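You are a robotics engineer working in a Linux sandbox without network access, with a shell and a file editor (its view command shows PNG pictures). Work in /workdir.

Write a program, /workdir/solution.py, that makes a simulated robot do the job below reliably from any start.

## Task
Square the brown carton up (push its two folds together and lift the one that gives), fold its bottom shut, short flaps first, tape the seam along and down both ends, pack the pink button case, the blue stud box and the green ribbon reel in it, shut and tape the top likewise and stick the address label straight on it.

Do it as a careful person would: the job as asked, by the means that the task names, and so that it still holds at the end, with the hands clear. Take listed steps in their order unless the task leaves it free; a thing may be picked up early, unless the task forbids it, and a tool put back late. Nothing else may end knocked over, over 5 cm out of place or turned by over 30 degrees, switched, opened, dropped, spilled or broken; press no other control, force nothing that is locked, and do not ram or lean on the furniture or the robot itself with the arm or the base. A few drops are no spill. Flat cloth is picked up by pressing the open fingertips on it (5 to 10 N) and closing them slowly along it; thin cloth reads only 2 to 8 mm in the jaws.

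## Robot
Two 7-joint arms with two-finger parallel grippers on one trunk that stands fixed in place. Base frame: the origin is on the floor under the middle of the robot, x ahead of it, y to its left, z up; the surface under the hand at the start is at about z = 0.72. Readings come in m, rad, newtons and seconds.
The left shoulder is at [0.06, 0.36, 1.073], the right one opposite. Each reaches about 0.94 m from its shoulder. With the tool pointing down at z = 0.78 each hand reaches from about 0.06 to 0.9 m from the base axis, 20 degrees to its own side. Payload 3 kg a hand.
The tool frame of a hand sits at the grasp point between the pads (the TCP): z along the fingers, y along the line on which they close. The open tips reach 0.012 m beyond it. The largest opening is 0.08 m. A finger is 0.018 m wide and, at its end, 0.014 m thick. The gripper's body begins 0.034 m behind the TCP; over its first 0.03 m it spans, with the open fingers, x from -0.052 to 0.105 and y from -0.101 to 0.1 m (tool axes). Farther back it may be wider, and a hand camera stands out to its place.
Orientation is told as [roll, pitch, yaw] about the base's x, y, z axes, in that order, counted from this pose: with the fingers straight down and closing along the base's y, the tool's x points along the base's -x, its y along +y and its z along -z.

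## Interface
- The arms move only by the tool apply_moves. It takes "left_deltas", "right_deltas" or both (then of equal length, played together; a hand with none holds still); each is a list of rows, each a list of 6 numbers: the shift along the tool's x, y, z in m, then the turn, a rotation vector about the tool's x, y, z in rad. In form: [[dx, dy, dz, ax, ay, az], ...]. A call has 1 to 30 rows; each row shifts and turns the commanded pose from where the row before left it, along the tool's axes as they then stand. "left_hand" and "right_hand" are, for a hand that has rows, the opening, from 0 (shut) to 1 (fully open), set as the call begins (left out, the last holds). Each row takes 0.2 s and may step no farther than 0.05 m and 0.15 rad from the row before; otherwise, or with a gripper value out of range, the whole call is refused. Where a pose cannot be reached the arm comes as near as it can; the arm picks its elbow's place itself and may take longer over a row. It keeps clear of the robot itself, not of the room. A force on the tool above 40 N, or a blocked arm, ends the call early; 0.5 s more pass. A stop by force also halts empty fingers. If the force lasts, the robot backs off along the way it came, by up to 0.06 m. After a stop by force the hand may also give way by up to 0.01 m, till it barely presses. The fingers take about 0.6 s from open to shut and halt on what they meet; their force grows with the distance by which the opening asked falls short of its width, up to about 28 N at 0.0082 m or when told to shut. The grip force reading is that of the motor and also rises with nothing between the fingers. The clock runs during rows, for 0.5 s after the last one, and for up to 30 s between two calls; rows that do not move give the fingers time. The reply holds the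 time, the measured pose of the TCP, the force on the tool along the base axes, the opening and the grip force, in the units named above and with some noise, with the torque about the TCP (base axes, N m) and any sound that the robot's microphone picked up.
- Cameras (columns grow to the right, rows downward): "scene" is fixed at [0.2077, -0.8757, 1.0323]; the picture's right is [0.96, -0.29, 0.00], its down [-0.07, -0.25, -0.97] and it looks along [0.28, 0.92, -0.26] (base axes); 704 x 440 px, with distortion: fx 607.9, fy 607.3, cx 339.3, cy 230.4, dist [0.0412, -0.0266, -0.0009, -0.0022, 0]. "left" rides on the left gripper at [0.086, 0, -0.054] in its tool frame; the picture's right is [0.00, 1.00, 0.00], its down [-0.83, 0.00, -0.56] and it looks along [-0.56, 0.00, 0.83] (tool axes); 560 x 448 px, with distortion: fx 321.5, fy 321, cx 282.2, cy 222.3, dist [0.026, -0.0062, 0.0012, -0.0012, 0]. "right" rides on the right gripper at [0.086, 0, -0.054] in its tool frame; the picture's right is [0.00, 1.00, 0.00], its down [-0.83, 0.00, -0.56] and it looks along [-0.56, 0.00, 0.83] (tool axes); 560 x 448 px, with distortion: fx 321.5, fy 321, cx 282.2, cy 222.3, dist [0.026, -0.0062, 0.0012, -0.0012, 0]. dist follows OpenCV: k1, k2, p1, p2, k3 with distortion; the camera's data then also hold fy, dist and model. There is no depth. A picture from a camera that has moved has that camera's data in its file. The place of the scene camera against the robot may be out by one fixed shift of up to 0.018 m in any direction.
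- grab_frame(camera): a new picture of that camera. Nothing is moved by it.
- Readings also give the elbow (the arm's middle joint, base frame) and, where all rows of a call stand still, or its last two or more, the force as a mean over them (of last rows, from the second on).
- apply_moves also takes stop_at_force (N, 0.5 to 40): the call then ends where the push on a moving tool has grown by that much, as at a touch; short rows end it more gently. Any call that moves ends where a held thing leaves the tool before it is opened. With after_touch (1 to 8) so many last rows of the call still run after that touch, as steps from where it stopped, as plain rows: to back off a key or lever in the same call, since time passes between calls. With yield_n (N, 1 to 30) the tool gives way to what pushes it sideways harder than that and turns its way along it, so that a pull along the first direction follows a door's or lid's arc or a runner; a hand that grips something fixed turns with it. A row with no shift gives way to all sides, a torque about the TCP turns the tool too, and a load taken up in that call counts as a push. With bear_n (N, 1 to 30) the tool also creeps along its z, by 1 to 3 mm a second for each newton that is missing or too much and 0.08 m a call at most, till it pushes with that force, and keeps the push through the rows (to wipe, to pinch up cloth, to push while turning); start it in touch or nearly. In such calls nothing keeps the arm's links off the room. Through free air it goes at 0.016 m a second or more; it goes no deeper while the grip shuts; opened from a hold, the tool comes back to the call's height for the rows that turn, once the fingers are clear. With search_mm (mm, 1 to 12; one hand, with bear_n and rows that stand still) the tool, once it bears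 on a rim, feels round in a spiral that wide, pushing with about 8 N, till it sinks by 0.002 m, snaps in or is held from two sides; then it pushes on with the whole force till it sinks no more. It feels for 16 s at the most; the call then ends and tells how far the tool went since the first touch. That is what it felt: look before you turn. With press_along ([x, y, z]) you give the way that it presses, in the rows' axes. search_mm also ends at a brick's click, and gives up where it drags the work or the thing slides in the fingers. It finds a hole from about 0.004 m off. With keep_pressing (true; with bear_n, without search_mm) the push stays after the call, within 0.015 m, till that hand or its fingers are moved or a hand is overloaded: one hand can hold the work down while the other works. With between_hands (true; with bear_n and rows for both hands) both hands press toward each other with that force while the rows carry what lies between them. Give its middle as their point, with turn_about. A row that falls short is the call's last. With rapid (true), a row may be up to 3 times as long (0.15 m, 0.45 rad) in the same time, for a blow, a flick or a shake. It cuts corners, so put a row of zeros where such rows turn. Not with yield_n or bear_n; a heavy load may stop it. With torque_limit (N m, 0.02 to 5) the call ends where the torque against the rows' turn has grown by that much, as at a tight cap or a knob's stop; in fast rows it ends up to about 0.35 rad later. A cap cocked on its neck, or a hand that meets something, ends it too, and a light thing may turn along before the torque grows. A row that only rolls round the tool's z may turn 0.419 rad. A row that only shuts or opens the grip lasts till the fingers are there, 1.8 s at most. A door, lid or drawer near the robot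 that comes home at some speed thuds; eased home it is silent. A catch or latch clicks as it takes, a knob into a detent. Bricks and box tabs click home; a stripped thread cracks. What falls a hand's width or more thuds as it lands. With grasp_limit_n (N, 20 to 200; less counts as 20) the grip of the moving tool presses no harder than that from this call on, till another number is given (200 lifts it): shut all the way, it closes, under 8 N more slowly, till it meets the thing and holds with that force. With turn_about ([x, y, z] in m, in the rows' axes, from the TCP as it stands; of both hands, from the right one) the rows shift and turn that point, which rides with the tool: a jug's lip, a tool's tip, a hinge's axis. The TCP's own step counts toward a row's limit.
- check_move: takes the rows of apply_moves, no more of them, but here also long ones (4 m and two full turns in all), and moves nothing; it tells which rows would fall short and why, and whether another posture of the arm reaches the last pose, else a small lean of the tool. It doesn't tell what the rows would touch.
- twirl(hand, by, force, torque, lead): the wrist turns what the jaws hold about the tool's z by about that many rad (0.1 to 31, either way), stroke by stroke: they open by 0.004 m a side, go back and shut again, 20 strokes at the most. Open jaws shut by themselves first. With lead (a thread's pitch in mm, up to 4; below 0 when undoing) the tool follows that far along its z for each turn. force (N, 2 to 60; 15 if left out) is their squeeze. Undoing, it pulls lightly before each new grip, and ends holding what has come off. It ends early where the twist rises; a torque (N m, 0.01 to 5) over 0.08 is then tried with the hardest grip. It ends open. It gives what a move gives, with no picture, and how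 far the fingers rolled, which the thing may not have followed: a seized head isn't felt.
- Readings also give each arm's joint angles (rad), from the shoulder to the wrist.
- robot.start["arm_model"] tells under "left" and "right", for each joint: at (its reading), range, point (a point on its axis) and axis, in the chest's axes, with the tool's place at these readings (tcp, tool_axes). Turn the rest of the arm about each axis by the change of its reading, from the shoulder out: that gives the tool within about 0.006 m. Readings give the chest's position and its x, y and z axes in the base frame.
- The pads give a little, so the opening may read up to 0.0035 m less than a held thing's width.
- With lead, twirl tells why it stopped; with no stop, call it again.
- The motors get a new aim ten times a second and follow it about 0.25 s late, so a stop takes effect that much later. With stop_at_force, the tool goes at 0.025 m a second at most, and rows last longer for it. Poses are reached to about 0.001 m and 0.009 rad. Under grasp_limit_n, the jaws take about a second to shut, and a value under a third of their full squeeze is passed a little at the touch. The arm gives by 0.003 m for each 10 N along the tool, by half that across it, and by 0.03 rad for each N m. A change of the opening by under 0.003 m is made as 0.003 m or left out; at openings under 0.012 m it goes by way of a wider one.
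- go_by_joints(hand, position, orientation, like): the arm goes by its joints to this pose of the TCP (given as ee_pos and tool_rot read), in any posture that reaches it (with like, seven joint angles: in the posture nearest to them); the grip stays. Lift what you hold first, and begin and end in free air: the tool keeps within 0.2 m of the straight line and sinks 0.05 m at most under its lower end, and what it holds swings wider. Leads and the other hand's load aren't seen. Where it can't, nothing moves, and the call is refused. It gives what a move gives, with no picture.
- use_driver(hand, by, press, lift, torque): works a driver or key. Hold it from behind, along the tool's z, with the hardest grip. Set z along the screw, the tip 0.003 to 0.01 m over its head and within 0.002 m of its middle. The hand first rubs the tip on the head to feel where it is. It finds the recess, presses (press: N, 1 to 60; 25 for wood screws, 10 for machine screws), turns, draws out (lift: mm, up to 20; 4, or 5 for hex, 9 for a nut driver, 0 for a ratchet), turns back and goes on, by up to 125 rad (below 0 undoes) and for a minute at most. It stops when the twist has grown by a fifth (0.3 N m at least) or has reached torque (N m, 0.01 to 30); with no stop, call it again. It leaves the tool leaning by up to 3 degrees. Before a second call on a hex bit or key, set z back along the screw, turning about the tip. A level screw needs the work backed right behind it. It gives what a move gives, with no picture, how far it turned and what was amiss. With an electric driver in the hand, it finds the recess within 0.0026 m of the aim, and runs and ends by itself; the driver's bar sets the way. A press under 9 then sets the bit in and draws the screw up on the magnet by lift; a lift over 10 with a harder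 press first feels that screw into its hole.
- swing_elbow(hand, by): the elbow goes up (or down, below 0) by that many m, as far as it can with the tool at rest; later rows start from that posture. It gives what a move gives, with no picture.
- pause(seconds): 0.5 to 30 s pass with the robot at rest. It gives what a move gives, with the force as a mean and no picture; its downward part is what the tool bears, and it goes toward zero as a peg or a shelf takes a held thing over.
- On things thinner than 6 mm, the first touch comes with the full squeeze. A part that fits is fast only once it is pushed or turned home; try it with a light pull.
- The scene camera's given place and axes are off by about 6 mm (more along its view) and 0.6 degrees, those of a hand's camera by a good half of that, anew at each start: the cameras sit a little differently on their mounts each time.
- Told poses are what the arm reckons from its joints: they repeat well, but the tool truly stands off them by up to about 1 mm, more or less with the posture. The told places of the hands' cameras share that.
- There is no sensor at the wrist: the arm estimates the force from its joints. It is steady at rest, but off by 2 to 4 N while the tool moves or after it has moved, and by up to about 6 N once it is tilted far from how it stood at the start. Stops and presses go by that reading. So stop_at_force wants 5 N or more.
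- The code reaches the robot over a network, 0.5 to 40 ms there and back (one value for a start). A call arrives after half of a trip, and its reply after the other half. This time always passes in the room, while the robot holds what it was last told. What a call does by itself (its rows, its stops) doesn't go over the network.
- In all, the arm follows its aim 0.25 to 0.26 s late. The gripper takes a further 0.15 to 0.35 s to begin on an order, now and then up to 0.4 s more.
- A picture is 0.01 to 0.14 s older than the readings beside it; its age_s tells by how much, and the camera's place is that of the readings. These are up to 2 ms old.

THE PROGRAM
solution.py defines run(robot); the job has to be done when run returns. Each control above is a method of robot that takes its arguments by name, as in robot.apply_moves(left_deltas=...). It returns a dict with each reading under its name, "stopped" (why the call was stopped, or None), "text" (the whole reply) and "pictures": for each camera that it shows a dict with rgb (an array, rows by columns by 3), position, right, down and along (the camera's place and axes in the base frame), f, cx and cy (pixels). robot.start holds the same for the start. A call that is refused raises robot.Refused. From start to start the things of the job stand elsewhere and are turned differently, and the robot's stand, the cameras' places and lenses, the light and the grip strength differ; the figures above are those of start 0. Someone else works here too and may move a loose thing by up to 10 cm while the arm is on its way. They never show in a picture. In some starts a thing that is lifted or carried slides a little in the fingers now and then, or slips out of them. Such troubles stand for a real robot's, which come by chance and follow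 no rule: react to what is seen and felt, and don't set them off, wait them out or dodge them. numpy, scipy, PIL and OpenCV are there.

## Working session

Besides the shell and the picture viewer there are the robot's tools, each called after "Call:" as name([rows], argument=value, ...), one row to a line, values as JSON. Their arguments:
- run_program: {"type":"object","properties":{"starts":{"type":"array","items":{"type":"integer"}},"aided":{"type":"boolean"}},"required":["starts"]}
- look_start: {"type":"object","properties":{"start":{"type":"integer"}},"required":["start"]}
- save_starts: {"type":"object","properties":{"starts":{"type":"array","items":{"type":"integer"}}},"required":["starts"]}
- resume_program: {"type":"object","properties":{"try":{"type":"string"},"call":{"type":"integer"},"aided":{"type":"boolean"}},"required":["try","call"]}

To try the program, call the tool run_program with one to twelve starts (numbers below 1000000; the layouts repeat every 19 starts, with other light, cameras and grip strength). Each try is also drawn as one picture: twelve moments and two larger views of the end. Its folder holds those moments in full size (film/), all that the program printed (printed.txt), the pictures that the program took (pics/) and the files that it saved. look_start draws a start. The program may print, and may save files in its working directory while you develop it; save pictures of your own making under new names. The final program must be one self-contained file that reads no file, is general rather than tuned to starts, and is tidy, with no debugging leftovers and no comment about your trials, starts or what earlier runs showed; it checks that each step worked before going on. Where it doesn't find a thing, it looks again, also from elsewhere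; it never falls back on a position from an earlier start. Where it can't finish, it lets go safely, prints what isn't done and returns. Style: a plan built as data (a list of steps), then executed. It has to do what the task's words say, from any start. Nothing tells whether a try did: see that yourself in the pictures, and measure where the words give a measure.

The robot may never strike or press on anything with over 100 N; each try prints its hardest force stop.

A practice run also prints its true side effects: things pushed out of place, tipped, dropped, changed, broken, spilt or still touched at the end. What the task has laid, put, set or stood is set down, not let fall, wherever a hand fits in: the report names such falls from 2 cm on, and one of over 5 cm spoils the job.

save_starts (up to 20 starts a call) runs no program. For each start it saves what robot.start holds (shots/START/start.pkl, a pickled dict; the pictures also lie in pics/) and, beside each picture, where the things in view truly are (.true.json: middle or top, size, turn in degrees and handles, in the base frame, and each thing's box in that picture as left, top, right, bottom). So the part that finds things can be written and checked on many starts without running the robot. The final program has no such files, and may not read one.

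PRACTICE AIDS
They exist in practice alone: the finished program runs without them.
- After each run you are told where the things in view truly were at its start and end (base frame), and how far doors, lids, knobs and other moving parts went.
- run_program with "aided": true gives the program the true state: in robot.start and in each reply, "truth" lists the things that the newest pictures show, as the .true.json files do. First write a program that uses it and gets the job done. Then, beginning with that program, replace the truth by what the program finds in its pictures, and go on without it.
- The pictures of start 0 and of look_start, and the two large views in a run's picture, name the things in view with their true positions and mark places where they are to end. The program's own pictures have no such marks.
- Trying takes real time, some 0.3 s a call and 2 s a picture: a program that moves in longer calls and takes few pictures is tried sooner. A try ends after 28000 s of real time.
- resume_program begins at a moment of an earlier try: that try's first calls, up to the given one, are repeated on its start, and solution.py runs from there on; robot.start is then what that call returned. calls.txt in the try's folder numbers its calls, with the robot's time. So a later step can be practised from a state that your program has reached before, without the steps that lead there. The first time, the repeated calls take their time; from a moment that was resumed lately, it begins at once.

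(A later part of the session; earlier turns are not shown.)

```bash
cd /workdir/src; cat f_motions.py
```

```text
# ---------------------------------------------------------------- motions; each function gives its variants, the best first

SQUEEZE = 0.0055
AT_CARTON = ("carton",)


def drag_motions(start, end):
    """Both hands press on the flat carton and slide it over the table."""
    for ahead, lean in ((0, 0), (0.03, 0), (0.06, 0), (0.06, 15)):
        def press(frame, lift=0.0):
            return {"left": pointing(frame @ shift(0, 0.05, 0.006 + lift), -90),
                    "right": pointing(frame @ shift(ahead, -0.2, 0.009 + lift) @ turn(X, lean), -90)}

        yield Motion([Leg([press(start, 0.12), press(start, 0.02)], gap=0.048), Leg([press(start)], 0.005),
                      Leg([press(blend(start, end, part)) for part in np.linspace(0.2, 1, 5)], 0.008),
                      Leg([press(end, 0.12)])], AT_CARTON)


def square_motions(flat):
    """The folds are pushed together; the right one gives and is lifted over the top, so that it springs back square."""
    def left(along, height, lean=8):
        return {"left": pointing(flat @ shift(0, LEFT_FOLD + along, height) @ turn(X, -lean), -90, -FINGER_HALF_WIDTH)}

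    def right(along, height, lean=20):
        return {"right": pointing(flat @ shift(0, along, height) @ turn(X, lean), -90, FINGER_HALF_WIDTH)}

    def arc(angle, reach):
        lean = 20 - max(angle - 90, 0) / 3
        return right(RIGHT_FOLD + SHORT_WALL - reach * cos(angle), BOARD + reach * sin(angle), lean)

    outside = RIGHT_FOLD - 0.011
    yield Motion([
        Leg([left(0.01, 0.13) | right(outside, 0.13), left(0.01, 0.02) | right(outside, 0.02)], gap=0.048),
        Leg([left(0.01, 0.004) | right(outside, 0.0084), left(-0.005, 0.002) | right(RIGHT_FOLD + 0.005, 0.008)], 0.004),
        Leg([left(-0.005, 0.003) | arc(5, 0.135), left(-0.004, 0.003) | arc(10, 0.136), left(-0.002, 0.004) | arc(20, 0.139),
             left(0, 0.004) | arc(30, 0.14)], 0.004),
        Leg([left(0, 0.004) | arc(42, 0.14), left(0, 0.006, 10) | arc(55, 0.1395), left(-0.007, 0.021, 16) | arc(65, 0.139),
             left(-0.006, 0.035, 22) | arc(75, 0.138), left(0.009, 0.036, 22) | arc(82, 0.1375),
             left(0.026, 0.04, 22) | arc(90, 0.1375)], 0.006),
        Leg([left(0.035, 0.1, 22), left(0.11, 0.22)]),
        Leg([arc(angle, 0.138) for angle in (100, 110, 120, 130, 134)], 0.006, hold=2),
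        Leg([arc(125, 0.16), arc(105, 0.16), arc(90, 0.16), arc(90, 0.25)], 0.012)], AT_CARTON)


def palms(body, point, spin, depth, lean):
    """Both hands' fingertips on the short walls of a body; the wrists lean that far toward the spin from its z."""
    result = {}
    for hand in HANDS:
        wall = body @ shift(point[0], SIDE[hand] * HALF_LENGTH, point[1]) @ turn(Y, spin - 90) @ turn(X, 90 * SIDE[hand])
        result[hand] = wall @ shift(FINGER_HALF_WIDTH, 0, depth) @ turn(Y, -lean) @ fingertip(FINGER_HALF_WIDTH)
    return result


def squeezed_carry(bodies, point, spin, lean, gap):
    """Takes a body between both hands at its first pose and sets it down at its last; the second leg is the squeeze."""
    def at(body, depth):
        return palms(body, point, spin, depth, lean)

    first, last = bodies[0], bodies[-1]
    return Motion([Leg([at(raised(first, 0.09), -0.032), at(first, -0.028)], gap=gap),
                   Leg([at(first, -0.012), at(first, SQUEEZE)], 0.005),
                   Leg([at(body, SQUEEZE) for body in bodies[1:-1]], 0.01),
                   Leg([at(last, SQUEEZE), at(last, -0.008)], 0.004),
                   Leg([at(last, -0.022), at(raised(last, 0.1), -0.03)])], AT_CARTON)


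def quarter_turn(start, end, half_x, half_z, lift):
    """Poses of a body's middle while it is tipped away from the robot, just clear of the table."""
    def at(angle, above):
        return raised(blend(start, end, angle / 90), above + half_z * cos(angle) + half_x * sin(angle)) @ turn(Y, angle)

    return [at(0, 0)] + [at(angle, lift) for angle in range(0, 91, 10)] + [at(90, 0)]


def stand_motions(start, end):
    """The lying tube is stood on its top flaps."""
    bodies = quarter_turn(start, end, HALF_TUBE, HALF_WIDTH, 0.012)
    return (squeezed_carry(bodies, (-0.025, height), spin, lean, 0.04)
            for lean in (12, 22, 6) for height, spin in ((0.029, -25), (0.032, -33), (0.035, -40)))


def lay_motions(start, end):
    """The carton, taped bottom up, is laid on its side with its open end toward the robot."""
    bodies = quarter_turn(start, end, HALF_WIDTH, (BOTTOM_UP + BOARD / 2) / 2, 0.012)
    return (squeezed_carry(bodies, (-0.05, 0.056), spin, lean, 0.014) for lean in (12, 22) for spin in (-75, -85, -65))


def raise_motions(start, end):
    """One hand pinches the upper flap of the lying carton and turns it upright."""
    half = (BOTTOM_UP + BOARD / 2) / 2
    bodies = quarter_turn(start, end, half, HALF_WIDTH, 0.02)
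    for slant, spin, hand in itertools.product((30, 15, 45, 0), (90, -90), HANDS):
        grip = shift(0.016 - half, 0, HALF_WIDTH - BOARD / 2) @ turn(Z, -SIDE[hand] * slant) @ turn(Y, 90) @ turn(Z, spin)
        first, last = bodies[0] @ grip, bodies[-1] @ grip
        yield Motion([Leg([{hand: raised(first, 0.03) @ shift(z=-0.07)}, {hand: first @ shift(z=-0.045)}], gap=0.034),
                      Leg([{hand: first}], 0.01), Leg([{hand: first}], gap=0, hold=1),
                      Leg([{hand: body @ grip} for body in bodies[1:-1]], 0.012), Leg([{hand: raised(last, 0.002)}], 0.004),
                      Leg([{hand: raised(last, 0.002)}], gap=0.03, hold=1), Leg([{hand: last @ shift(z=-0.08)}])], AT_CARTON, hand)


def turn_motions(carton, end):
    """The standing carton is carried to another place and heading."""
    bodies = [carton.frame] + [raised(blend(carton.frame, end, part), 0.004) for part in np.linspace(0, 1, 6)] + [end]
    return (squeezed_carry(bodies, (0, carton.rim - 0.04), spin, 62, 0.06) for spin in (25, 0, 40))


def tuck_motions(carton):
    """Both short flaps are folded in, well past square, and held there."""
    def at(inward, height):
        return {hand: pointing(hinge(carton, 90 * SIDE[hand]) @ shift(-inward, 0, height), -90 * SIDE[hand], 0, -0.055 * SIDE[hand])
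                for hand in HANDS}

    arc = [at(reach * sin(angle), reach * cos(angle)) for angle, reach in ((0, .05), (20, .048), (40, .045), (60, .04), (75, .037))]
    deepest = at(0.024, -0.033) if carton.rim == BOTTOM_UP else at(0.029, -0.028)
    yield Motion([Leg([at(-0.025, 0.11), at(-0.025, 0.05)], gap=FULL_GAP),
                  Leg(arc + [at(0.035, 0), at(0.033, -0.018), deepest], 0.007, hold=8),
                  Leg([at(0.035, -0.015), at(0.04, 0), at(0.04, 0.04), at(0.02, 0.11)], 0.015)], AT_CARTON)


def long_flap_motions(carton, face, leans, entry, fold, hold, leave):
    """Each hand folds a long flap, from outside (face 1) or inside (-1), through (angle, reach, off) stations."""
    for lean, sides, far_spin in itertools.product(leans, ((180, 0), (0, 180)), (0, 180)):
        def at(angle, reach, off, lift=0.0):
            result = {}
            for hand, side in zip(HANDS, sides):
                axes = turn(Y, lean + max(angle, 0) / 10) @ turn(Z, side or far_spin)
                corner = FINGER_HALF_WIDTH * np.clip(8 * face * vec(cos(angle), 0, sin(angle)) @ axes[:3, 0], -1, 1)
                point = raised(hinge(carton, side), lift) @ on_flap(angle, reach, face * (off + BOARD / 2))
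                result[hand] = pointing(point @ axes, 0, corner)
            return result

        yield Motion([Leg([at(*entry[0], lift=0.05)] + [at(*station) for station in entry], gap=0.048),
                      Leg([at(*station) for station in fold], 0.01, hold=hold),
                      Leg([at(*station) for station in leave], 0.015)], AT_CARTON)


def close_motions(carton):
    """The long flaps are folded down onto the short ones and held there."""
    first = min(np.min(carton.long), 10) - 2
    fold = [(angle, 0.05 - max(angle, 0) / 18000, 0) for angle in np.linspace(first, 90, 9)] + [(90, 0.045, -0.003)]
    return long_flap_motions(carton, 1, (39, 33), [(first, 0.075, 0.022), (first, 0.055, 0.014)], fold, 9,
                             [(70, 0.045, 0), (50, 0.045, 0), (30, 0.05, 0), (20, 0.1, 0.01)])


def spread_motions(carton):
    """The long flaps are folded outward, so that a hand can reach down between them."""
    return long_flap_motions(carton, -1, (36, 29), [(0, 0.09, 0.02), (0, 0.055, 0.02)],
                             [(angle, 0.052, 0) for angle in range(0, -106, -15)], 4,
                             [(-90, 0.055, 0), (-60, 0.06, 0.003), (-30, 0.09, 0.008), (-20, 0.13, 0.008)])


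def spins(name):
    return range(0, 360, 30 if name == REEL else 180)


def take_legs(name, hand, tool, play):
    return [Leg([{hand: raised(tool, 0.13)}, {hand: raised(tool, 0.035)}], gap=2 * GOODS[name][1] + 2 * play),
            Leg([{hand: tool}], 0.008), Leg([{hand: tool}], gap=0, hold=1)]


def pick_motions(name, frame):
    """Takes one of the goods for packing; the note names the hand and the grip, counted from the thing's middle.

    A box is taken aslant near one end: under an upright hand, its other end then reaches down to the carton's floor.
    """
    half = GOODS[name]
    grips = [pointing(shift(0.014 - half[0], 0, half[2] - 0.014) @ turn(Y, -pitch)) for pitch in (24, 12, 0)]
    if name == REEL:
        grips = [pointing(shift(z=half[2] - 0.016) @ turn(Y, pitch)) for pitch in (0, 15, -15)]
    for grip, play, spin, hand in itertools.product(grips, (0.01, 0.005), spins(name), HANDS):
        tool = frame @ turn(Z, spin) @ grip
        yield Motion(take_legs(name, hand, tool, play) + [Leg([{hand: raised(tool, 0.15)}])], (name,), (hand, grip))


def transfer_motions(name, start, end, lift):
    """Carries one of the goods to another place on the table, no higher than the lift."""
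    offsets = (0,) if name == REEL else (0, -0.024)
    for pitch, offset, play, spin, hand in itertools.product((0, 20, -20, 35), offsets, (0.01, 0.005), spins(name), HANDS):
        grip = turn(Z, spin) @ pointing(shift(offset, 0, GOODS[name][2] - 0.018) @ turn(Y, -pitch))
        first, last = start @ grip, raised(end @ grip, 0.001)
        way = [{hand: raised(blend(start, end, part) @ grip, lift)} for part in np.linspace(0, 1, 5)]
        yield Motion(take_legs(name, hand, first, play) + [
            Leg(way + [{hand: raised(last, 0.012)}]), Leg([{hand: last}], 0.005),
            Leg([{hand: last}], gap=2 * GOODS[name][1] + 0.012, hold=1), Leg([{hand: raised(last, 0.13)}])], (name,), hand)


def slide_motions(name, start, end):
    """Presses the fingertips on one of the goods and slides it, where they find no room beside it."""
    for spin, hand in itertools.product(range(0, 360, 45), HANDS):
        def at(part, height):
            return {hand: pointing(blend(start, end, part) @ shift(z=GOODS[name][2] + height), spin)}

        yield Motion([Leg([at(0, 0.12), at(0, 0.02)], gap=0.02), Leg([at(0, -0.002)], 0.005),
                      Leg([at(part, -0.002) for part in np.linspace(0.25, 1, 4)], 0.008), Leg([at(1, 0.12)])], (name,))


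def pack_motions(name, carton, ends, hand, grip):
    """Lowers a box to one of the carton's ends, or the reel onto the boxes; the note names the end."""
    half = GOODS[name]
    corners = carry(pointing(np.eye(4)) @ np.linalg.inv(grip), list(itertools.product(*zip(-half, half))))
    along = 0.0 if name == REEL else HALF_LENGTH - BOARD - 0.002 - corners[:, 0].max()
    for end in ends:
        def at(offset, height):
            return {hand: pointing(carton.frame @ turn(Z, 90 * end) @ shift(offset, 0, height))}

        entry, lowest = max(along - 0.012, 0.018), 0.056
        inside = max(along, 0.016)
        yield Motion([Leg([at(entry, 0.24), at(entry, 0.1)], 0.015), Leg([at(entry, 0.07), at(inside, 0.064), at(inside, lowest)], 0.005),
                      Leg([at(inside, lowest)], gap=2 * half[1] + 0.012, hold=1), Leg([at(inside, 0.22)], 0.015)], AT_CARTON, end)


def gun_motions(gun, grip, gap):
    """Goes down to the gun's handle, takes or lets go of it, and rises again."""
    tool = gun @ grip
    for ahead in (0, 0.06):
        high = {"right": raised(gun @ shift(ahead) @ grip, 0.2)}
        yield Motion([Leg([high, {"right": raised(tool, 0.07)}, {"right": raised(tool, 0.02)}], gap=None if gap else 0.05),
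                      Leg([{"right": tool}], 0.005), Leg([{"right": tool}], gap=gap, hold=1),
                      Leg([{"right": raised(tool, 0.07)}, high])], ("gun", "table"))


ROLLER = 0.012
ON_WALL = HALF_LENGTH + ROLLER
TAIL = 0.042
TACK = [(ON_WALL + 0.015, 0.04, 96), (ON_WALL + 0.01, -TAIL, 96), (ON_WALL - 0.0065, -TAIL, 96)]
CLIMB = [(ON_WALL - 0.0065, 0.008, 96), (0.11, 0.013, 96), (0.1, 0.012, 95), (0.08, 0.011, 85)]
ALONG = [(0.06, 0.009, 65), (0.03, 0.008, 50), (-0.09, 0.008, 38)]
DESCEND = [(-HALF_LENGTH, 0.009, 35), (-0.116, 0.007, 35), (-ON_WALL, 0.001, 35), (-ON_WALL, -0.006, 35),
           (0.0027 - ON_WALL, -0.012, 35), (0.0027 - ON_WALL, -TAIL, 35)]
CUT = [(0.0027 - ON_WALL, -TAIL, slope) for slope in (46, 50, 54, 58)]
LEAVE = [(-0.13, -0.04, 54), (-0.125, 0.02, 56), (-0.03, 0.1, 60)]


def roller_poses(carton, grip, stations):
    """Stations are (place along the seam, height over the lid, slope of the gun) of the roller."""
    return [{"right": lid(carton) @ shift(0, along, height) @ turn(Z, 90) @ turn(Y, slope) @ turn(X, 90) @ grip}
            for along, height, slope in stations]


def holder(carton, along, heading, lean, height):
    """The left hand with a finger on either long flap, beside the tape."""
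    point = lid(carton) @ shift(0, along, height) @ turn(Z, heading) @ turn(Y, lean)
    return {"left": pointing(point, 180, FINGER_HALF_WIDTH)}


def tape_start_motions(carton, grip):
    """The left hand holds the flaps shut while the tape is tacked to the near end and drawn up onto the lid."""
    onward = {"right": [each["right"] for each in roller_poses(carton, grip, ALONG + DESCEND + CUT + LEAVE)]}
    tack = roller_poses(carton, grip, TACK)
    for heading, lean in ((225, 25), (225, 32), (215, 20), (235, 30)):
        def hold(height):
            return holder(carton, -0.05, heading, lean, height)

        yield Motion([Leg([hold(0.08) | tack[0]]), Leg([hold(0.08), hold(0.01)], 0.015, FULL_GAP), Leg([hold(-0.005)], 0.005),
                      Leg(tack[1:2], 0.012), Leg(tack[2:], 0.004, hold=0.5), Leg(roller_poses(carton, grip, CLIMB), 0.004),
                      Leg([hold(0.03), {"left": shift(-0.02, 0.03) @ hold(0.08)["left"]}], 0.015)], AT_CARTON, None, onward)


def tape_end_motions(carton, grip):
    """The left hand holds the carton from behind the gun while the tape is rolled down the far end and cut."""
    for heading, lean in ((90, 30), (90, 40), (105, 25), (75, 35)):
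        def hold(height):
            return holder(carton, 0.06, heading, lean, height)

        yield Motion([Leg([hold(0.08) | roller_poses(carton, grip, ALONG)[-1]]), Leg([hold(0.08), hold(0.01)], 0.015, FULL_GAP),
                      Leg([hold(-0.005)], 0.005), Leg(roller_poses(carton, grip, DESCEND), 0.004),
                      *(Leg([each], 0.004) for each in roller_poses(carton, grip, CUT)),
                      Leg(roller_poses(carton, grip, LEAVE[:2]), 0.01), Leg([hold(0.03), {"left": shift(0, 0.05) @ hold(0.1)["left"]}]),
                      Leg(roller_poses(carton, grip, LEAVE[2:]))], AT_CARTON)


def label_grip(spin):
    return shift(0.016 - LABEL_HALF[0], 0, 0.005) @ turn(Y, 135) @ turn(Z, spin) @ fingertip()


def peel_motions(label):
    """Pinches the end of the label that juts out of the feeder and peels it off; the note is the hand's spin."""
    for spin in (90, -90):
        def at(ahead, lift, back=0.0):
            return {"left": label @ shift(ahead, 0, lift) @ label_grip(spin) @ shift(z=-back)}

        yield Motion([Leg([at(0, 0.03, 0.05), at(0, 0, 0.03)], gap=0.036), Leg([at(0, 0)], 0.006), Leg([at(0, 0)], gap=0, hold=1),
                      Leg([at(0.002, 0.02), at(0.008, 0.05), at(0.02, 0.12)], 0.005)], ("feeder", "table"), spin)


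def stick_motions(carton, spin):
    """Trails the hanging label onto the lid, along the seam, and lets go; the note is where it then lies."""
    hanging = 2 * LABEL_HALF[0] - 0.016
    for aside, heading in itertools.product((-0.025, 0.025), (-90, 90)):
        target = lid(carton) @ shift(aside) @ turn(Z, heading)

        def at(height, back=0.0):
            along = LABEL_HALF[0] - math.sqrt(hanging ** 2 - min(height, 0.08) ** 2) - back
            return {"left": target @ shift(along, 0, height) @ turn(Y, 135) @ turn(Z, spin) @ fingertip()}

        yield Motion([Leg([at(0.16), at(0.09)], 0.015), Leg([at(height) for height in (0.08, 0.07, 0.055, 0.04, 0.025, 0.012)], 0.005),
                      Leg([at(0.017)], gap=0.012, hold=1), Leg([at(0.017, 0.04)], 0.004),
                      Leg([{"left": raised(at(0.017, 0.05)["left"], 0.08)}])], AT_CARTON, target)


def press_motions(label):
    """Dabs the label down all over with the fingertips."""
    for spin, hand in itertools.product((0, 180), HANDS):
        def at(along, height):
            return {hand: pointing(label @ shift(along, 0, height), spin)}

        dabs = [at(along, height) for along in (0, 0.023, 0.046, -0.023, -0.046) for height in (0.008, -0.003, -0.003, 0.008)]
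        yield Motion([Leg([at(0, 0.08), at(0, 0.02)], gap=0.03), Leg(dabs, 0.005), Leg([at(0, 0.1)])], AT_CARTON)


def look_motions(target, distance, views):
    """Views are {hand: (tilt, heading)} of cameras that look at the target."""
    for view in views:
        yield Motion([Leg([{hand: viewpoint(target, distance, *angles) for hand, angles in view.items()}], gap=FULL_GAP)])
```

```bash
cd /workdir/src; cat g_layout.py k_job.py
```

```text
# ---------------------------------------------------------------- choice of the places to work at

Places = namedtuple("Places", "flat work flip")
Trial = namedtuple("Trial", "carton motions gun", defaults=(False,))
SPARE = 0.018
SPREAD = -55


def surface_points(boxes, spacing=0.02):
    """Points on the boxes' upright faces, as balls without size."""
    points = []
    for frame, half in boxes:
        grid = np.array(list(itertools.product(*(np.linspace(-1, 1, math.ceil(2 * size / spacing) + 1) for size in half))))
        points.append(carry(frame, grid[np.abs(grid[:, :2]).max(1) == 1] * half))
    return np.pad(np.vstack(points), ((0, 0), (0, 1)))


def sweep_boxes(boxes_at, start, end, count=5):
    return [box for part in np.linspace(0, 1, count) for box in boxes_at(blend(start, end, part))]


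class Planner:
    """Tries motions out on a copy of the rig, in which the arms rest and the goods are left out."""

    def __init__(self, rig):
        self.rig = copy.copy(rig)
        self.room = {name: boxes for name, boxes in rig.obstacles.items() if name not in GOODS and name != "carton"}
        self.table = self.room["table"][0]

    def attempt(self, trial, goods=None):
        rig = self.rig
        rig.obstacles = {name: boxes for name, boxes in self.room.items() if name != "gun" or not trial.gun}
        rig.obstacles.update(goods or {}, carton=trial.carton)
        rig.load = {"left": NOTHING, "right": held(GUN_BALLS, GUN_GRIP) if trial.gun else NOTHING}
        rig.reading = {hand + "_joint angles": REST for hand in HANDS}
        rig.reading.update(left_finger_gap=FULL_GAP, right_finger_gap=HANDLE_WIDTH if trial.gun else FULL_GAP)
        room, _, motion = rig.choose(trial.motions, enough=SPARE)
        return room, motion

    def margin(self, boxes, overhang=0.0):
        """How far the boxes stay from the table's edges and from the things that are not to be moved."""
        points = surface_points(boxes)
        inside = (self.table.half[:2] - np.abs(carry(np.linalg.inv(self.table.frame), points[:, :3])[:, :2])).min()
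        return min(inside + overhang, box_gap(points, [box for name in self.room if name != "table" for box in self.room[name]]))

    def best_place(self, candidates, margin_at, trials_at):
        """The first candidate with room to spare for all its trials, else the roomiest; and what sweeps over the table there."""
        best = (0.0, None, None)
        for frame in candidates:
            room, swept = min(margin_at(frame), SPARE), []
            for trial in trials_at(frame):
                if room <= best[0] + 0.001:
                    break
                clearance, motion = self.attempt(trial)
                room = min(room, clearance)
                if motion:
                    swept += [surface_points(trial.carton)] + [balls.reshape(-1, 4) for balls in self.rig.hand_balls(motion)]
            if room > best[0] + 0.001:
                best = (room, frame, np.vstack(swept))
            if best[0] >= SPARE - 0.003:
                break
        if best[1] is None:
            raise Trouble("there is no room on the table to work in")
        return best[1:]

    @staticmethod
    def around(x, y, yaw, steps):
        """Places on the table near a preferred one, the nearest first."""
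        offsets = sorted(itertools.product(range(-2, 3), repeat=3), key=lambda each: sum(abs(k) ** 1.5 for k in each))
        return [place(x + a * steps[0], y + b * steps[1], TABLE, yaw + c * steps[2]) for a, b, c in offsets]

    def work_place(self, front, middle):
        """Where the flaps are folded and taped and the goods are packed: turned a little, for the sake of the gun hand."""
        def trials(frame):
            for rim, long in ((UPRIGHT, SPREAD), (BOTTOM_UP, 0)):
                shut, opened = Standing(frame, rim, 90, 90), Standing(frame, rim, 0, long)
                yield Trial(standing_boxes(shut), tape_start_motions(shut, GUN_GRIP), True)
                yield Trial(standing_boxes(opened), tuck_motions(opened))
                yield Trial(standing_boxes(opened._replace(short=90)), close_motions(opened))
                yield Trial(standing_boxes(shut), tape_end_motions(shut, GUN_GRIP), True)
            opened = Standing(frame, UPRIGHT, 0, 0)
            yield Trial(standing_boxes(opened), spread_motions(opened))

        x = max(front + 0.115, 0.4)
        return self.best_place(self.around(x, middle, -16 - 160 * (x - 0.4), (0.012, 0.025, 5)),
                               lambda frame: self.margin(standing_boxes(Standing(frame, UPRIGHT, 0, 0)), 0.01), trials)

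    def flip_place(self, work):
        def trials(frame):
            taped, lying = Standing(frame, BOTTOM_UP, 90, 90), tube_boxes(frame, BOTTOM_UP / 2)
            yield Trial(standing_boxes(taped), lay_motions(frame, frame))
            yield Trial(lying, raise_motions(frame, work))
            yield Trial(standing_boxes(taped._replace(frame=work)), turn_motions(taped._replace(frame=work), frame))

        return self.best_place(self.around(work[0, 3] + 0.04, work[1, 3], 0, (0.02, 0.02, 4)),
                               lambda frame: self.margin(tube_boxes(frame, 0.1)), trials)

    def flat_place(self, flat, work, front, middle):
        """Where the carton is squared: where it lies if there is room, else it is dragged."""
        def trials(frame):
            yield Trial(flat_boxes(frame), square_motions(frame))
            yield Trial(tube_boxes(frame), stand_motions(frame, work))
            if frame is not flat:
                yield Trial(sweep_boxes(flat_boxes, flat, frame), drag_motions(flat, frame))

        def margin(frame):
            return SPARE if frame is flat else self.margin(sweep_boxes(flat_boxes, blend(flat, frame, 0.3), frame), 0.06) + 0.008

        return self.best_place([flat] + self.around(max(front + 0.115, 0.375), middle + 0.085, 3, (0.02, 0.022, 7)), margin, trials)

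    def places(self, flat, gun, label):
        """The three places, and the balls of all that will sweep over the table at the goods' height."""
        front = self.table.frame[0, 3] - self.table.half[0]
        middle = (gun[1, 3] + label[1, 3]) / 2 + 0.02
        work, swept_work = self.work_place(front, middle)
        flip, swept_flip = self.flip_place(work)
        squaring, swept_flat = self.flat_place(flat, work, front, middle)
        fetching = [balls.reshape(-1, 4) for motion in (*gun_motions(gun, GUN_GRIP, 0), *peel_motions(label))
                    for balls in self.rig.hand_balls(motion)]
        swept = np.vstack([swept_work, swept_flip, swept_flat, surface_points(sweep_boxes(tube_boxes, squaring, work)), *fetching])
        return Places(squaring, work, flip), swept[swept[:, 2] - swept[:, 3] < TABLE + 0.05]

    def access(self, name, frame, work, others):
        """The room for taking one of the goods from there once the open carton stands at the work place."""
        return self.attempt(Trial(standing_boxes(Standing(work, UPRIGHT, 0, SPREAD)), pick_motions(name, frame)), others)[0]

    def free_spots(self, name, frame, work, swept, others):
        """Places where one of the goods is out of the way and within reach, the nearest first."""
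        half, crowd = GOODS[name], [box for boxes in others.values() for box in boxes]
        grid = frame[:3, 3] + vec(*itertools.product(np.arange(-0.3, 0.3, 0.015), np.arange(-0.6, 0.6, 0.015), [0]))
        probes = np.pad(grid, ((0, 0), (0, 1)), constant_values=half[1])[:, None]
        fixed = [box for key in self.room if key != "table" for box in self.room[key]]
        free = (box_gap(probes, fixed + crowd) > 0.02) & (box_gap(probes - (0, 0, 0.03, half[1]), [self.table]) < -0.01)
        grid = grid[free][ball_gap(probes[free], swept) > 0.012]
        grid = grid[np.argsort(np.linalg.norm(grid - frame[:3, 3], axis=1))]
        while len(grid):
            spots = (place(*grid[0], yaw_of(frame) + angle) for angle in (0, 30, -30, 60, -60, 90)[:1 if name == REEL else None])
            spot = next((spot for spot in spots if self.margin(boxes := goods_boxes(name, spot)) > 0.014
                         and box_gap(surface_points(boxes), crowd) > 0.03 and box_gap(swept, boxes) > 0.018
                         and self.access(name, spot, work, others) > 0.011), None)
            if spot is not None:
                yield spot
            grid = grid[np.linalg.norm(grid - grid[0], axis=1) > (0 if spot is None else 0.04)]


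# ---------------------------------------------------------------- the steps of the job

Sight = namedtuple("Sight", "obstacle boxes middle distance views")
BOTH_SIDES = [{"left": (tilt, -left), "right": (tilt, right)}
              for tilt, left, right in ((28, 70, 70), (28, 50, 90), (28, 90, 50), (35, 60, 60), (35, 100, 100), (20, 90, 90))]


def from_above(*hands):
    return [{hand: (tilt, -SIDE[hand] * heading)} for tilt in (12, 25) for heading in (0, 45, 90, -45, 135) for hand in hands]


SIGHTS = {
    "flat carton": Sight("carton", flat_boxes, lambda frame: carry(frame, (0, -0.07, 0)), 0.38, BOTH_SIDES),
    "squared carton": Sight("carton", tube_boxes, lambda frame: carry(frame, (0, 0, 0.09)), 0.36, BOTH_SIDES),
    "lying carton": Sight("carton", lambda frame: tube_boxes(frame, 0.085), lambda frame: carry(frame, (0, 0, 0.09)), 0.36, BOTH_SIDES),
    "carton": Sight("carton", standing_boxes, lambda carton: carry(carton.frame, (0, 0, carton.rim)), 0.33, BOTH_SIDES),
    "tape gun": Sight("gun", gun_boxes, lambda frame: carry(frame, (-0.12, 0.04, 0)), 0.33, from_above("right")),
    "label": Sight("feeder", feeder_boxes, lambda frame: frame[:3, 3], 0.24, from_above("left")),
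    **{name: Sight(name, lambda frame, name=name: goods_boxes(name, frame), lambda frame: frame[:3, 3], 0.27, from_above(*HANDS))
       for name in GOODS}}


def require(condition, complaint):
    if not condition:
        raise Trouble(complaint)


def frame_of(state):
    return state.frame if isinstance(state, Standing) else state


def apart(first, second, lever=0.1):
    """How far two poses differ, for points that lie a lever's length from their origins."""
    delta = difference(frame_of(first), frame_of(second))
    return np.linalg.norm(delta[:3]) + lever * np.linalg.norm(delta[3:])


class Job:
    def __init__(self, robot):
        self.rig = Rig(robot)
        self.eyes = Eyes(self.rig)
        self.where = {}
        self.places = self.swept = self.grip = self.spin = self.gun_rest = self.label_target = None
        self.packed = {}

    def note(self, name, state):
        self.where[name] = state
        self.rig.obstacles[SIGHTS[name].obstacle] = SIGHTS[name].boxes(state)

    def locate(self, name, expected=None, keep=()):
        """Looks where a thing should be, and from other sides if it isn't made out there."""
        if expected is not None:
            self.note(name, expected)
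        sight, pictures = SIGHTS[name], []
        views = [{hand: angles for hand, angles in view.items() if hand not in keep} for view in sight.views]
        for attempt, factor in enumerate((1, 1.3, 1.15)):
            motions = look_motions(sight.middle(self.where[name]), sight.distance * factor, views[attempt:])
            motion = self.rig.perform(motions, keep=keep, least=0.01)
            pictures += [self.rig.picture(hand) for hand in paths_of(motion.legs)]
            state = self.eyes.find(name, pictures, self.where[name])
            if state is not None:
                self.note(name, state)
                return state
        raise Trouble(f"the {name} is not to be seen")

    def approach(self, name, motions):
        """Plays the first leg of a motion toward a thing and looks from there; if it is not as thought, begins anew."""
        for _ in range(4):
            motion = self.rig.prepare(motions(self.where[name]))
            self.rig.play(motion.legs[:1])
            pictures = [self.rig.picture(hand) for hand in paths_of(motion.legs)]
            if self.eyes.confirms(name, pictures, self.where[name]):
                return motion._replace(legs=motion.legs[1:])
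            self.rig.play([Leg(motion.legs[0].poses[::-1])])
            self.locate(name)
        raise Trouble(f"the {name} doesn't stay in its place")

    def act(self, name, motions):
        motion = self.approach(name, motions)
        self.rig.play(motion.legs)
        return motion

    def survey(self):
        for name, state in self.eyes.survey().items():
            self.note(name, state)
        self.places, self.swept = Planner(self.rig).places(*(self.where[name] for name in ("flat carton", "tape gun", "label")))

    def neighbours(self, name):
        return {key: boxes for key, boxes in self.rig.obstacles.items() if key != name and key in (*GOODS, "carton")}

    def access(self, name):
        return Planner(self.rig).access(name, self.where[name], self.places.work, self.neighbours(name))

    def shifts(self, name, start, end):
        """The ways to bring one of the goods to another place: carried just over what lies between, or slid."""
        way = surface_points(sweep_boxes(lambda frame: goods_boxes(name, frame), start, end, 15), 0.01)
        around = self.rig.boxes((name, "table"))
        needed = min(0.012, box_gap(surface_points(goods_boxes(name, start), 0.01), around) - 0.002)
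        free = [lift for lift in (0, 0.025, 0.05, 0.1) if box_gap(way + (0, 0, lift, 0), around) > needed]
        if free:
            yield from transfer_motions(name, start, end, max(free[0], 0.025))
        if 0 in free:
            yield from slide_motions(name, start, end)

    def relocate(self, name, swept):
        """Brings one of the goods to the nearest place where it is clear of the swept room; tells whether there was one."""
        spots = Planner(self.rig).free_spots(name, self.where[name], self.places.work, swept, self.neighbours(name))
        for spot in itertools.islice(spots, 14):
            if self.rig.choose(self.shifts(name, self.where[name], spot), enough=0.012)[0] > 0.006:
                self.act(name, lambda frame: self.shifts(name, frame, spot))
                self.note(name, spot)
                return True
        return False

    def make_room(self):
        """Moves those of the goods that are in the way or hard to get at, in an order in which that can be done."""
        for _ in range(3 * len(GOODS)):
            blocking = [name for name in GOODS if box_gap(self.swept, self.rig.obstacles[name]) < 0.01]
            hemmed = [name for name in GOODS if self.access(name) < 0.008]
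            moves = [(name, self.swept) for name in GOODS if name in blocking + hemmed]
            moves += [(name, self.swept[:1]) for name in blocking if name in hemmed]
            if not any(self.relocate(*move) for move in moves):
                break
        require(not blocking, "there is no other place for them")

    def drag(self):
        for _ in range(3):
            if apart(self.locate("flat carton"), self.places.flat) < 0.008:
                return
            self.act("flat carton", lambda frame: drag_motions(frame, self.places.flat))
            self.note("flat carton", self.places.flat)

    def square(self):
        self.act("flat carton", square_motions)
        self.locate("squared carton", self.where["flat carton"])

    def stand(self):
        self.act("squared carton", lambda frame: stand_motions(frame, self.places.work))
        self.locate("carton", Standing(self.places.work, BOTTOM_UP, 0, 0))

    def tuck(self):
        self.act("carton", tuck_motions)
        carton = self.locate("carton", self.where["carton"]._replace(short=90))
        require(np.min(carton.short) > 60, "a short flap stands up")

    def close(self):
        self.act("carton", close_motions)
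        carton = self.locate("carton", self.where["carton"]._replace(long=50))
        require(np.min(carton.long) > 35, "a long flap stands up")

    def spread(self):
        self.act("carton", spread_motions)
        carton = self.locate("carton", self.where["carton"]._replace(long=SPREAD))
        require(np.max(carton.long) < -35, "a long flap stands in the way")

    def take_gun(self):
        rig = self.rig
        self.locate("tape gun")
        self.act("tape gun", lambda frame: gun_motions(frame, GUN_GRIP, 0))
        require(abs(rig.gap("right") - HANDLE_WIDTH) < 0.004, "the tape gun is not in the hand")
        del rig.obstacles["gun"]
        self.grip = self.eyes.gun_grip([rig.picture("right")], GUN_GRIP)
        rig.load["right"] = held(GUN_BALLS, self.grip)

    def tape(self):
        rig = self.rig
        carton = self.where["carton"]._replace(short=90, long=90)
        rig.perform(tape_start_motions(carton, self.grip))
        self.note("carton", carton)
        rig.park("left")
        rig.play([Leg(roller_poses(carton, self.grip, ALONG), 0.004)])
        legs = rig.prepare(tape_end_motions(carton, self.grip), keep=("right",)).legs
        first, last = len(legs) - 3 - len(CUT), len(legs) - 3
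        rig.play(legs[:first])
        rig.sounds.clear()
        for leg in legs[first:last]:
            if "snap" not in rig.sounds:
                rig.play([leg])
        rig.play(legs[last:])
        require("snap" in rig.sounds, "the tape is not cut")

    def return_gun(self):
        self.rig.perform(gun_motions(self.where["tape gun"], self.grip, 0.05))
        self.rig.load["right"] = NOTHING
        self.note("tape gun", self.where["tape gun"])
        self.locate("carton")

    def shift_to(self, spot):
        self.act("carton", lambda carton: turn_motions(carton, getattr(self.places, spot)))
        self.locate("carton", self.where["carton"]._replace(frame=getattr(self.places, spot)))

    def lay(self):
        self.act("carton", lambda carton: lay_motions(carton.frame, self.places.flip))
        self.locate("lying carton", self.places.flip)

    def set_upright(self):
        self.act("lying carton", lambda frame: raise_motions(frame, self.places.work))
        self.locate("carton", Standing(self.places.work, UPRIGHT, 0, 0))

    def pack(self, name):
        hand, grip = self.act(name, lambda frame: pick_motions(name, frame)).note
        require(abs(self.rig.gap(hand) - 2 * GOODS[name][1]) < 0.005, f"the {name} is not in the hand")
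        del self.rig.obstacles[name]
        self.rig.load[hand] = held(goods_balls(name), grip)
        ends = [end for end in (1, -1) if name == REEL or end not in self.packed.values()]
        self.packed[name] = self.rig.perform(pack_motions(name, self.where["carton"], ends, hand, grip)).note
        self.rig.load[hand] = NOTHING
        self.locate("carton")

    def peel(self):
        self.locate("label")
        self.spin = self.act("label", peel_motions).note
        self.rig.load["left"] = LABEL_BALLS
        self.rig.picture("left")

    def stick(self):
        self.label_target = self.rig.perform(stick_motions(self.where["carton"], self.spin)).note
        self.rig.load["left"] = NOTHING
        self.locate("carton")

    def press(self):
        self.rig.perform(press_motions(self.label_target))
        self.locate("carton")

    def clear_hands(self):
        self.rig.park(*HANDS)


# ---------------------------------------------------------------- the plan and its execution

Step = namedtuple("Step", "title action arguments", defaults=((),))


def sealing(side):
    return [Step(f"fold the short {side} flaps in", Job.tuck), Step(f"fold the long {side} flaps down", Job.close),
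            Step("take the tape gun", Job.take_gun), Step(f"tape the {side}", Job.tape), Step("put the tape gun back", Job.return_gun)]


PLAN = [
    Step("look the table over", Job.survey),
    Step("move the goods out of the way", Job.make_room),
    Step("slide the flat carton to where there is room", Job.drag),
    Step("square the carton up", Job.square),
    Step("stand it bottom up", Job.stand),
    *sealing("bottom"),
    Step("set the carton straight", Job.shift_to, ("flip",)),
    Step("lay it on its side", Job.lay),
    Step("stand it upright", Job.set_upright),
    Step("spread the long top flaps", Job.spread),
    *(Step(f"pack the {name}", Job.pack, (name,)) for name in GOODS),
    *sealing("top"),
    Step("peel the label off", Job.peel),
    Step("lay the label on the carton", Job.stick),
    Step("press the label down", Job.press),
    Step("take the hands away", Job.clear_hands)]


def execute(job, plan):
    for index, step in enumerate(plan):
        try:
            step.action(job, *step.arguments)
        except Trouble as trouble:
            print(f"Could not {step.title}: {trouble}")
            return


def run(robot):
    execute(Job(robot), PLAN)
```

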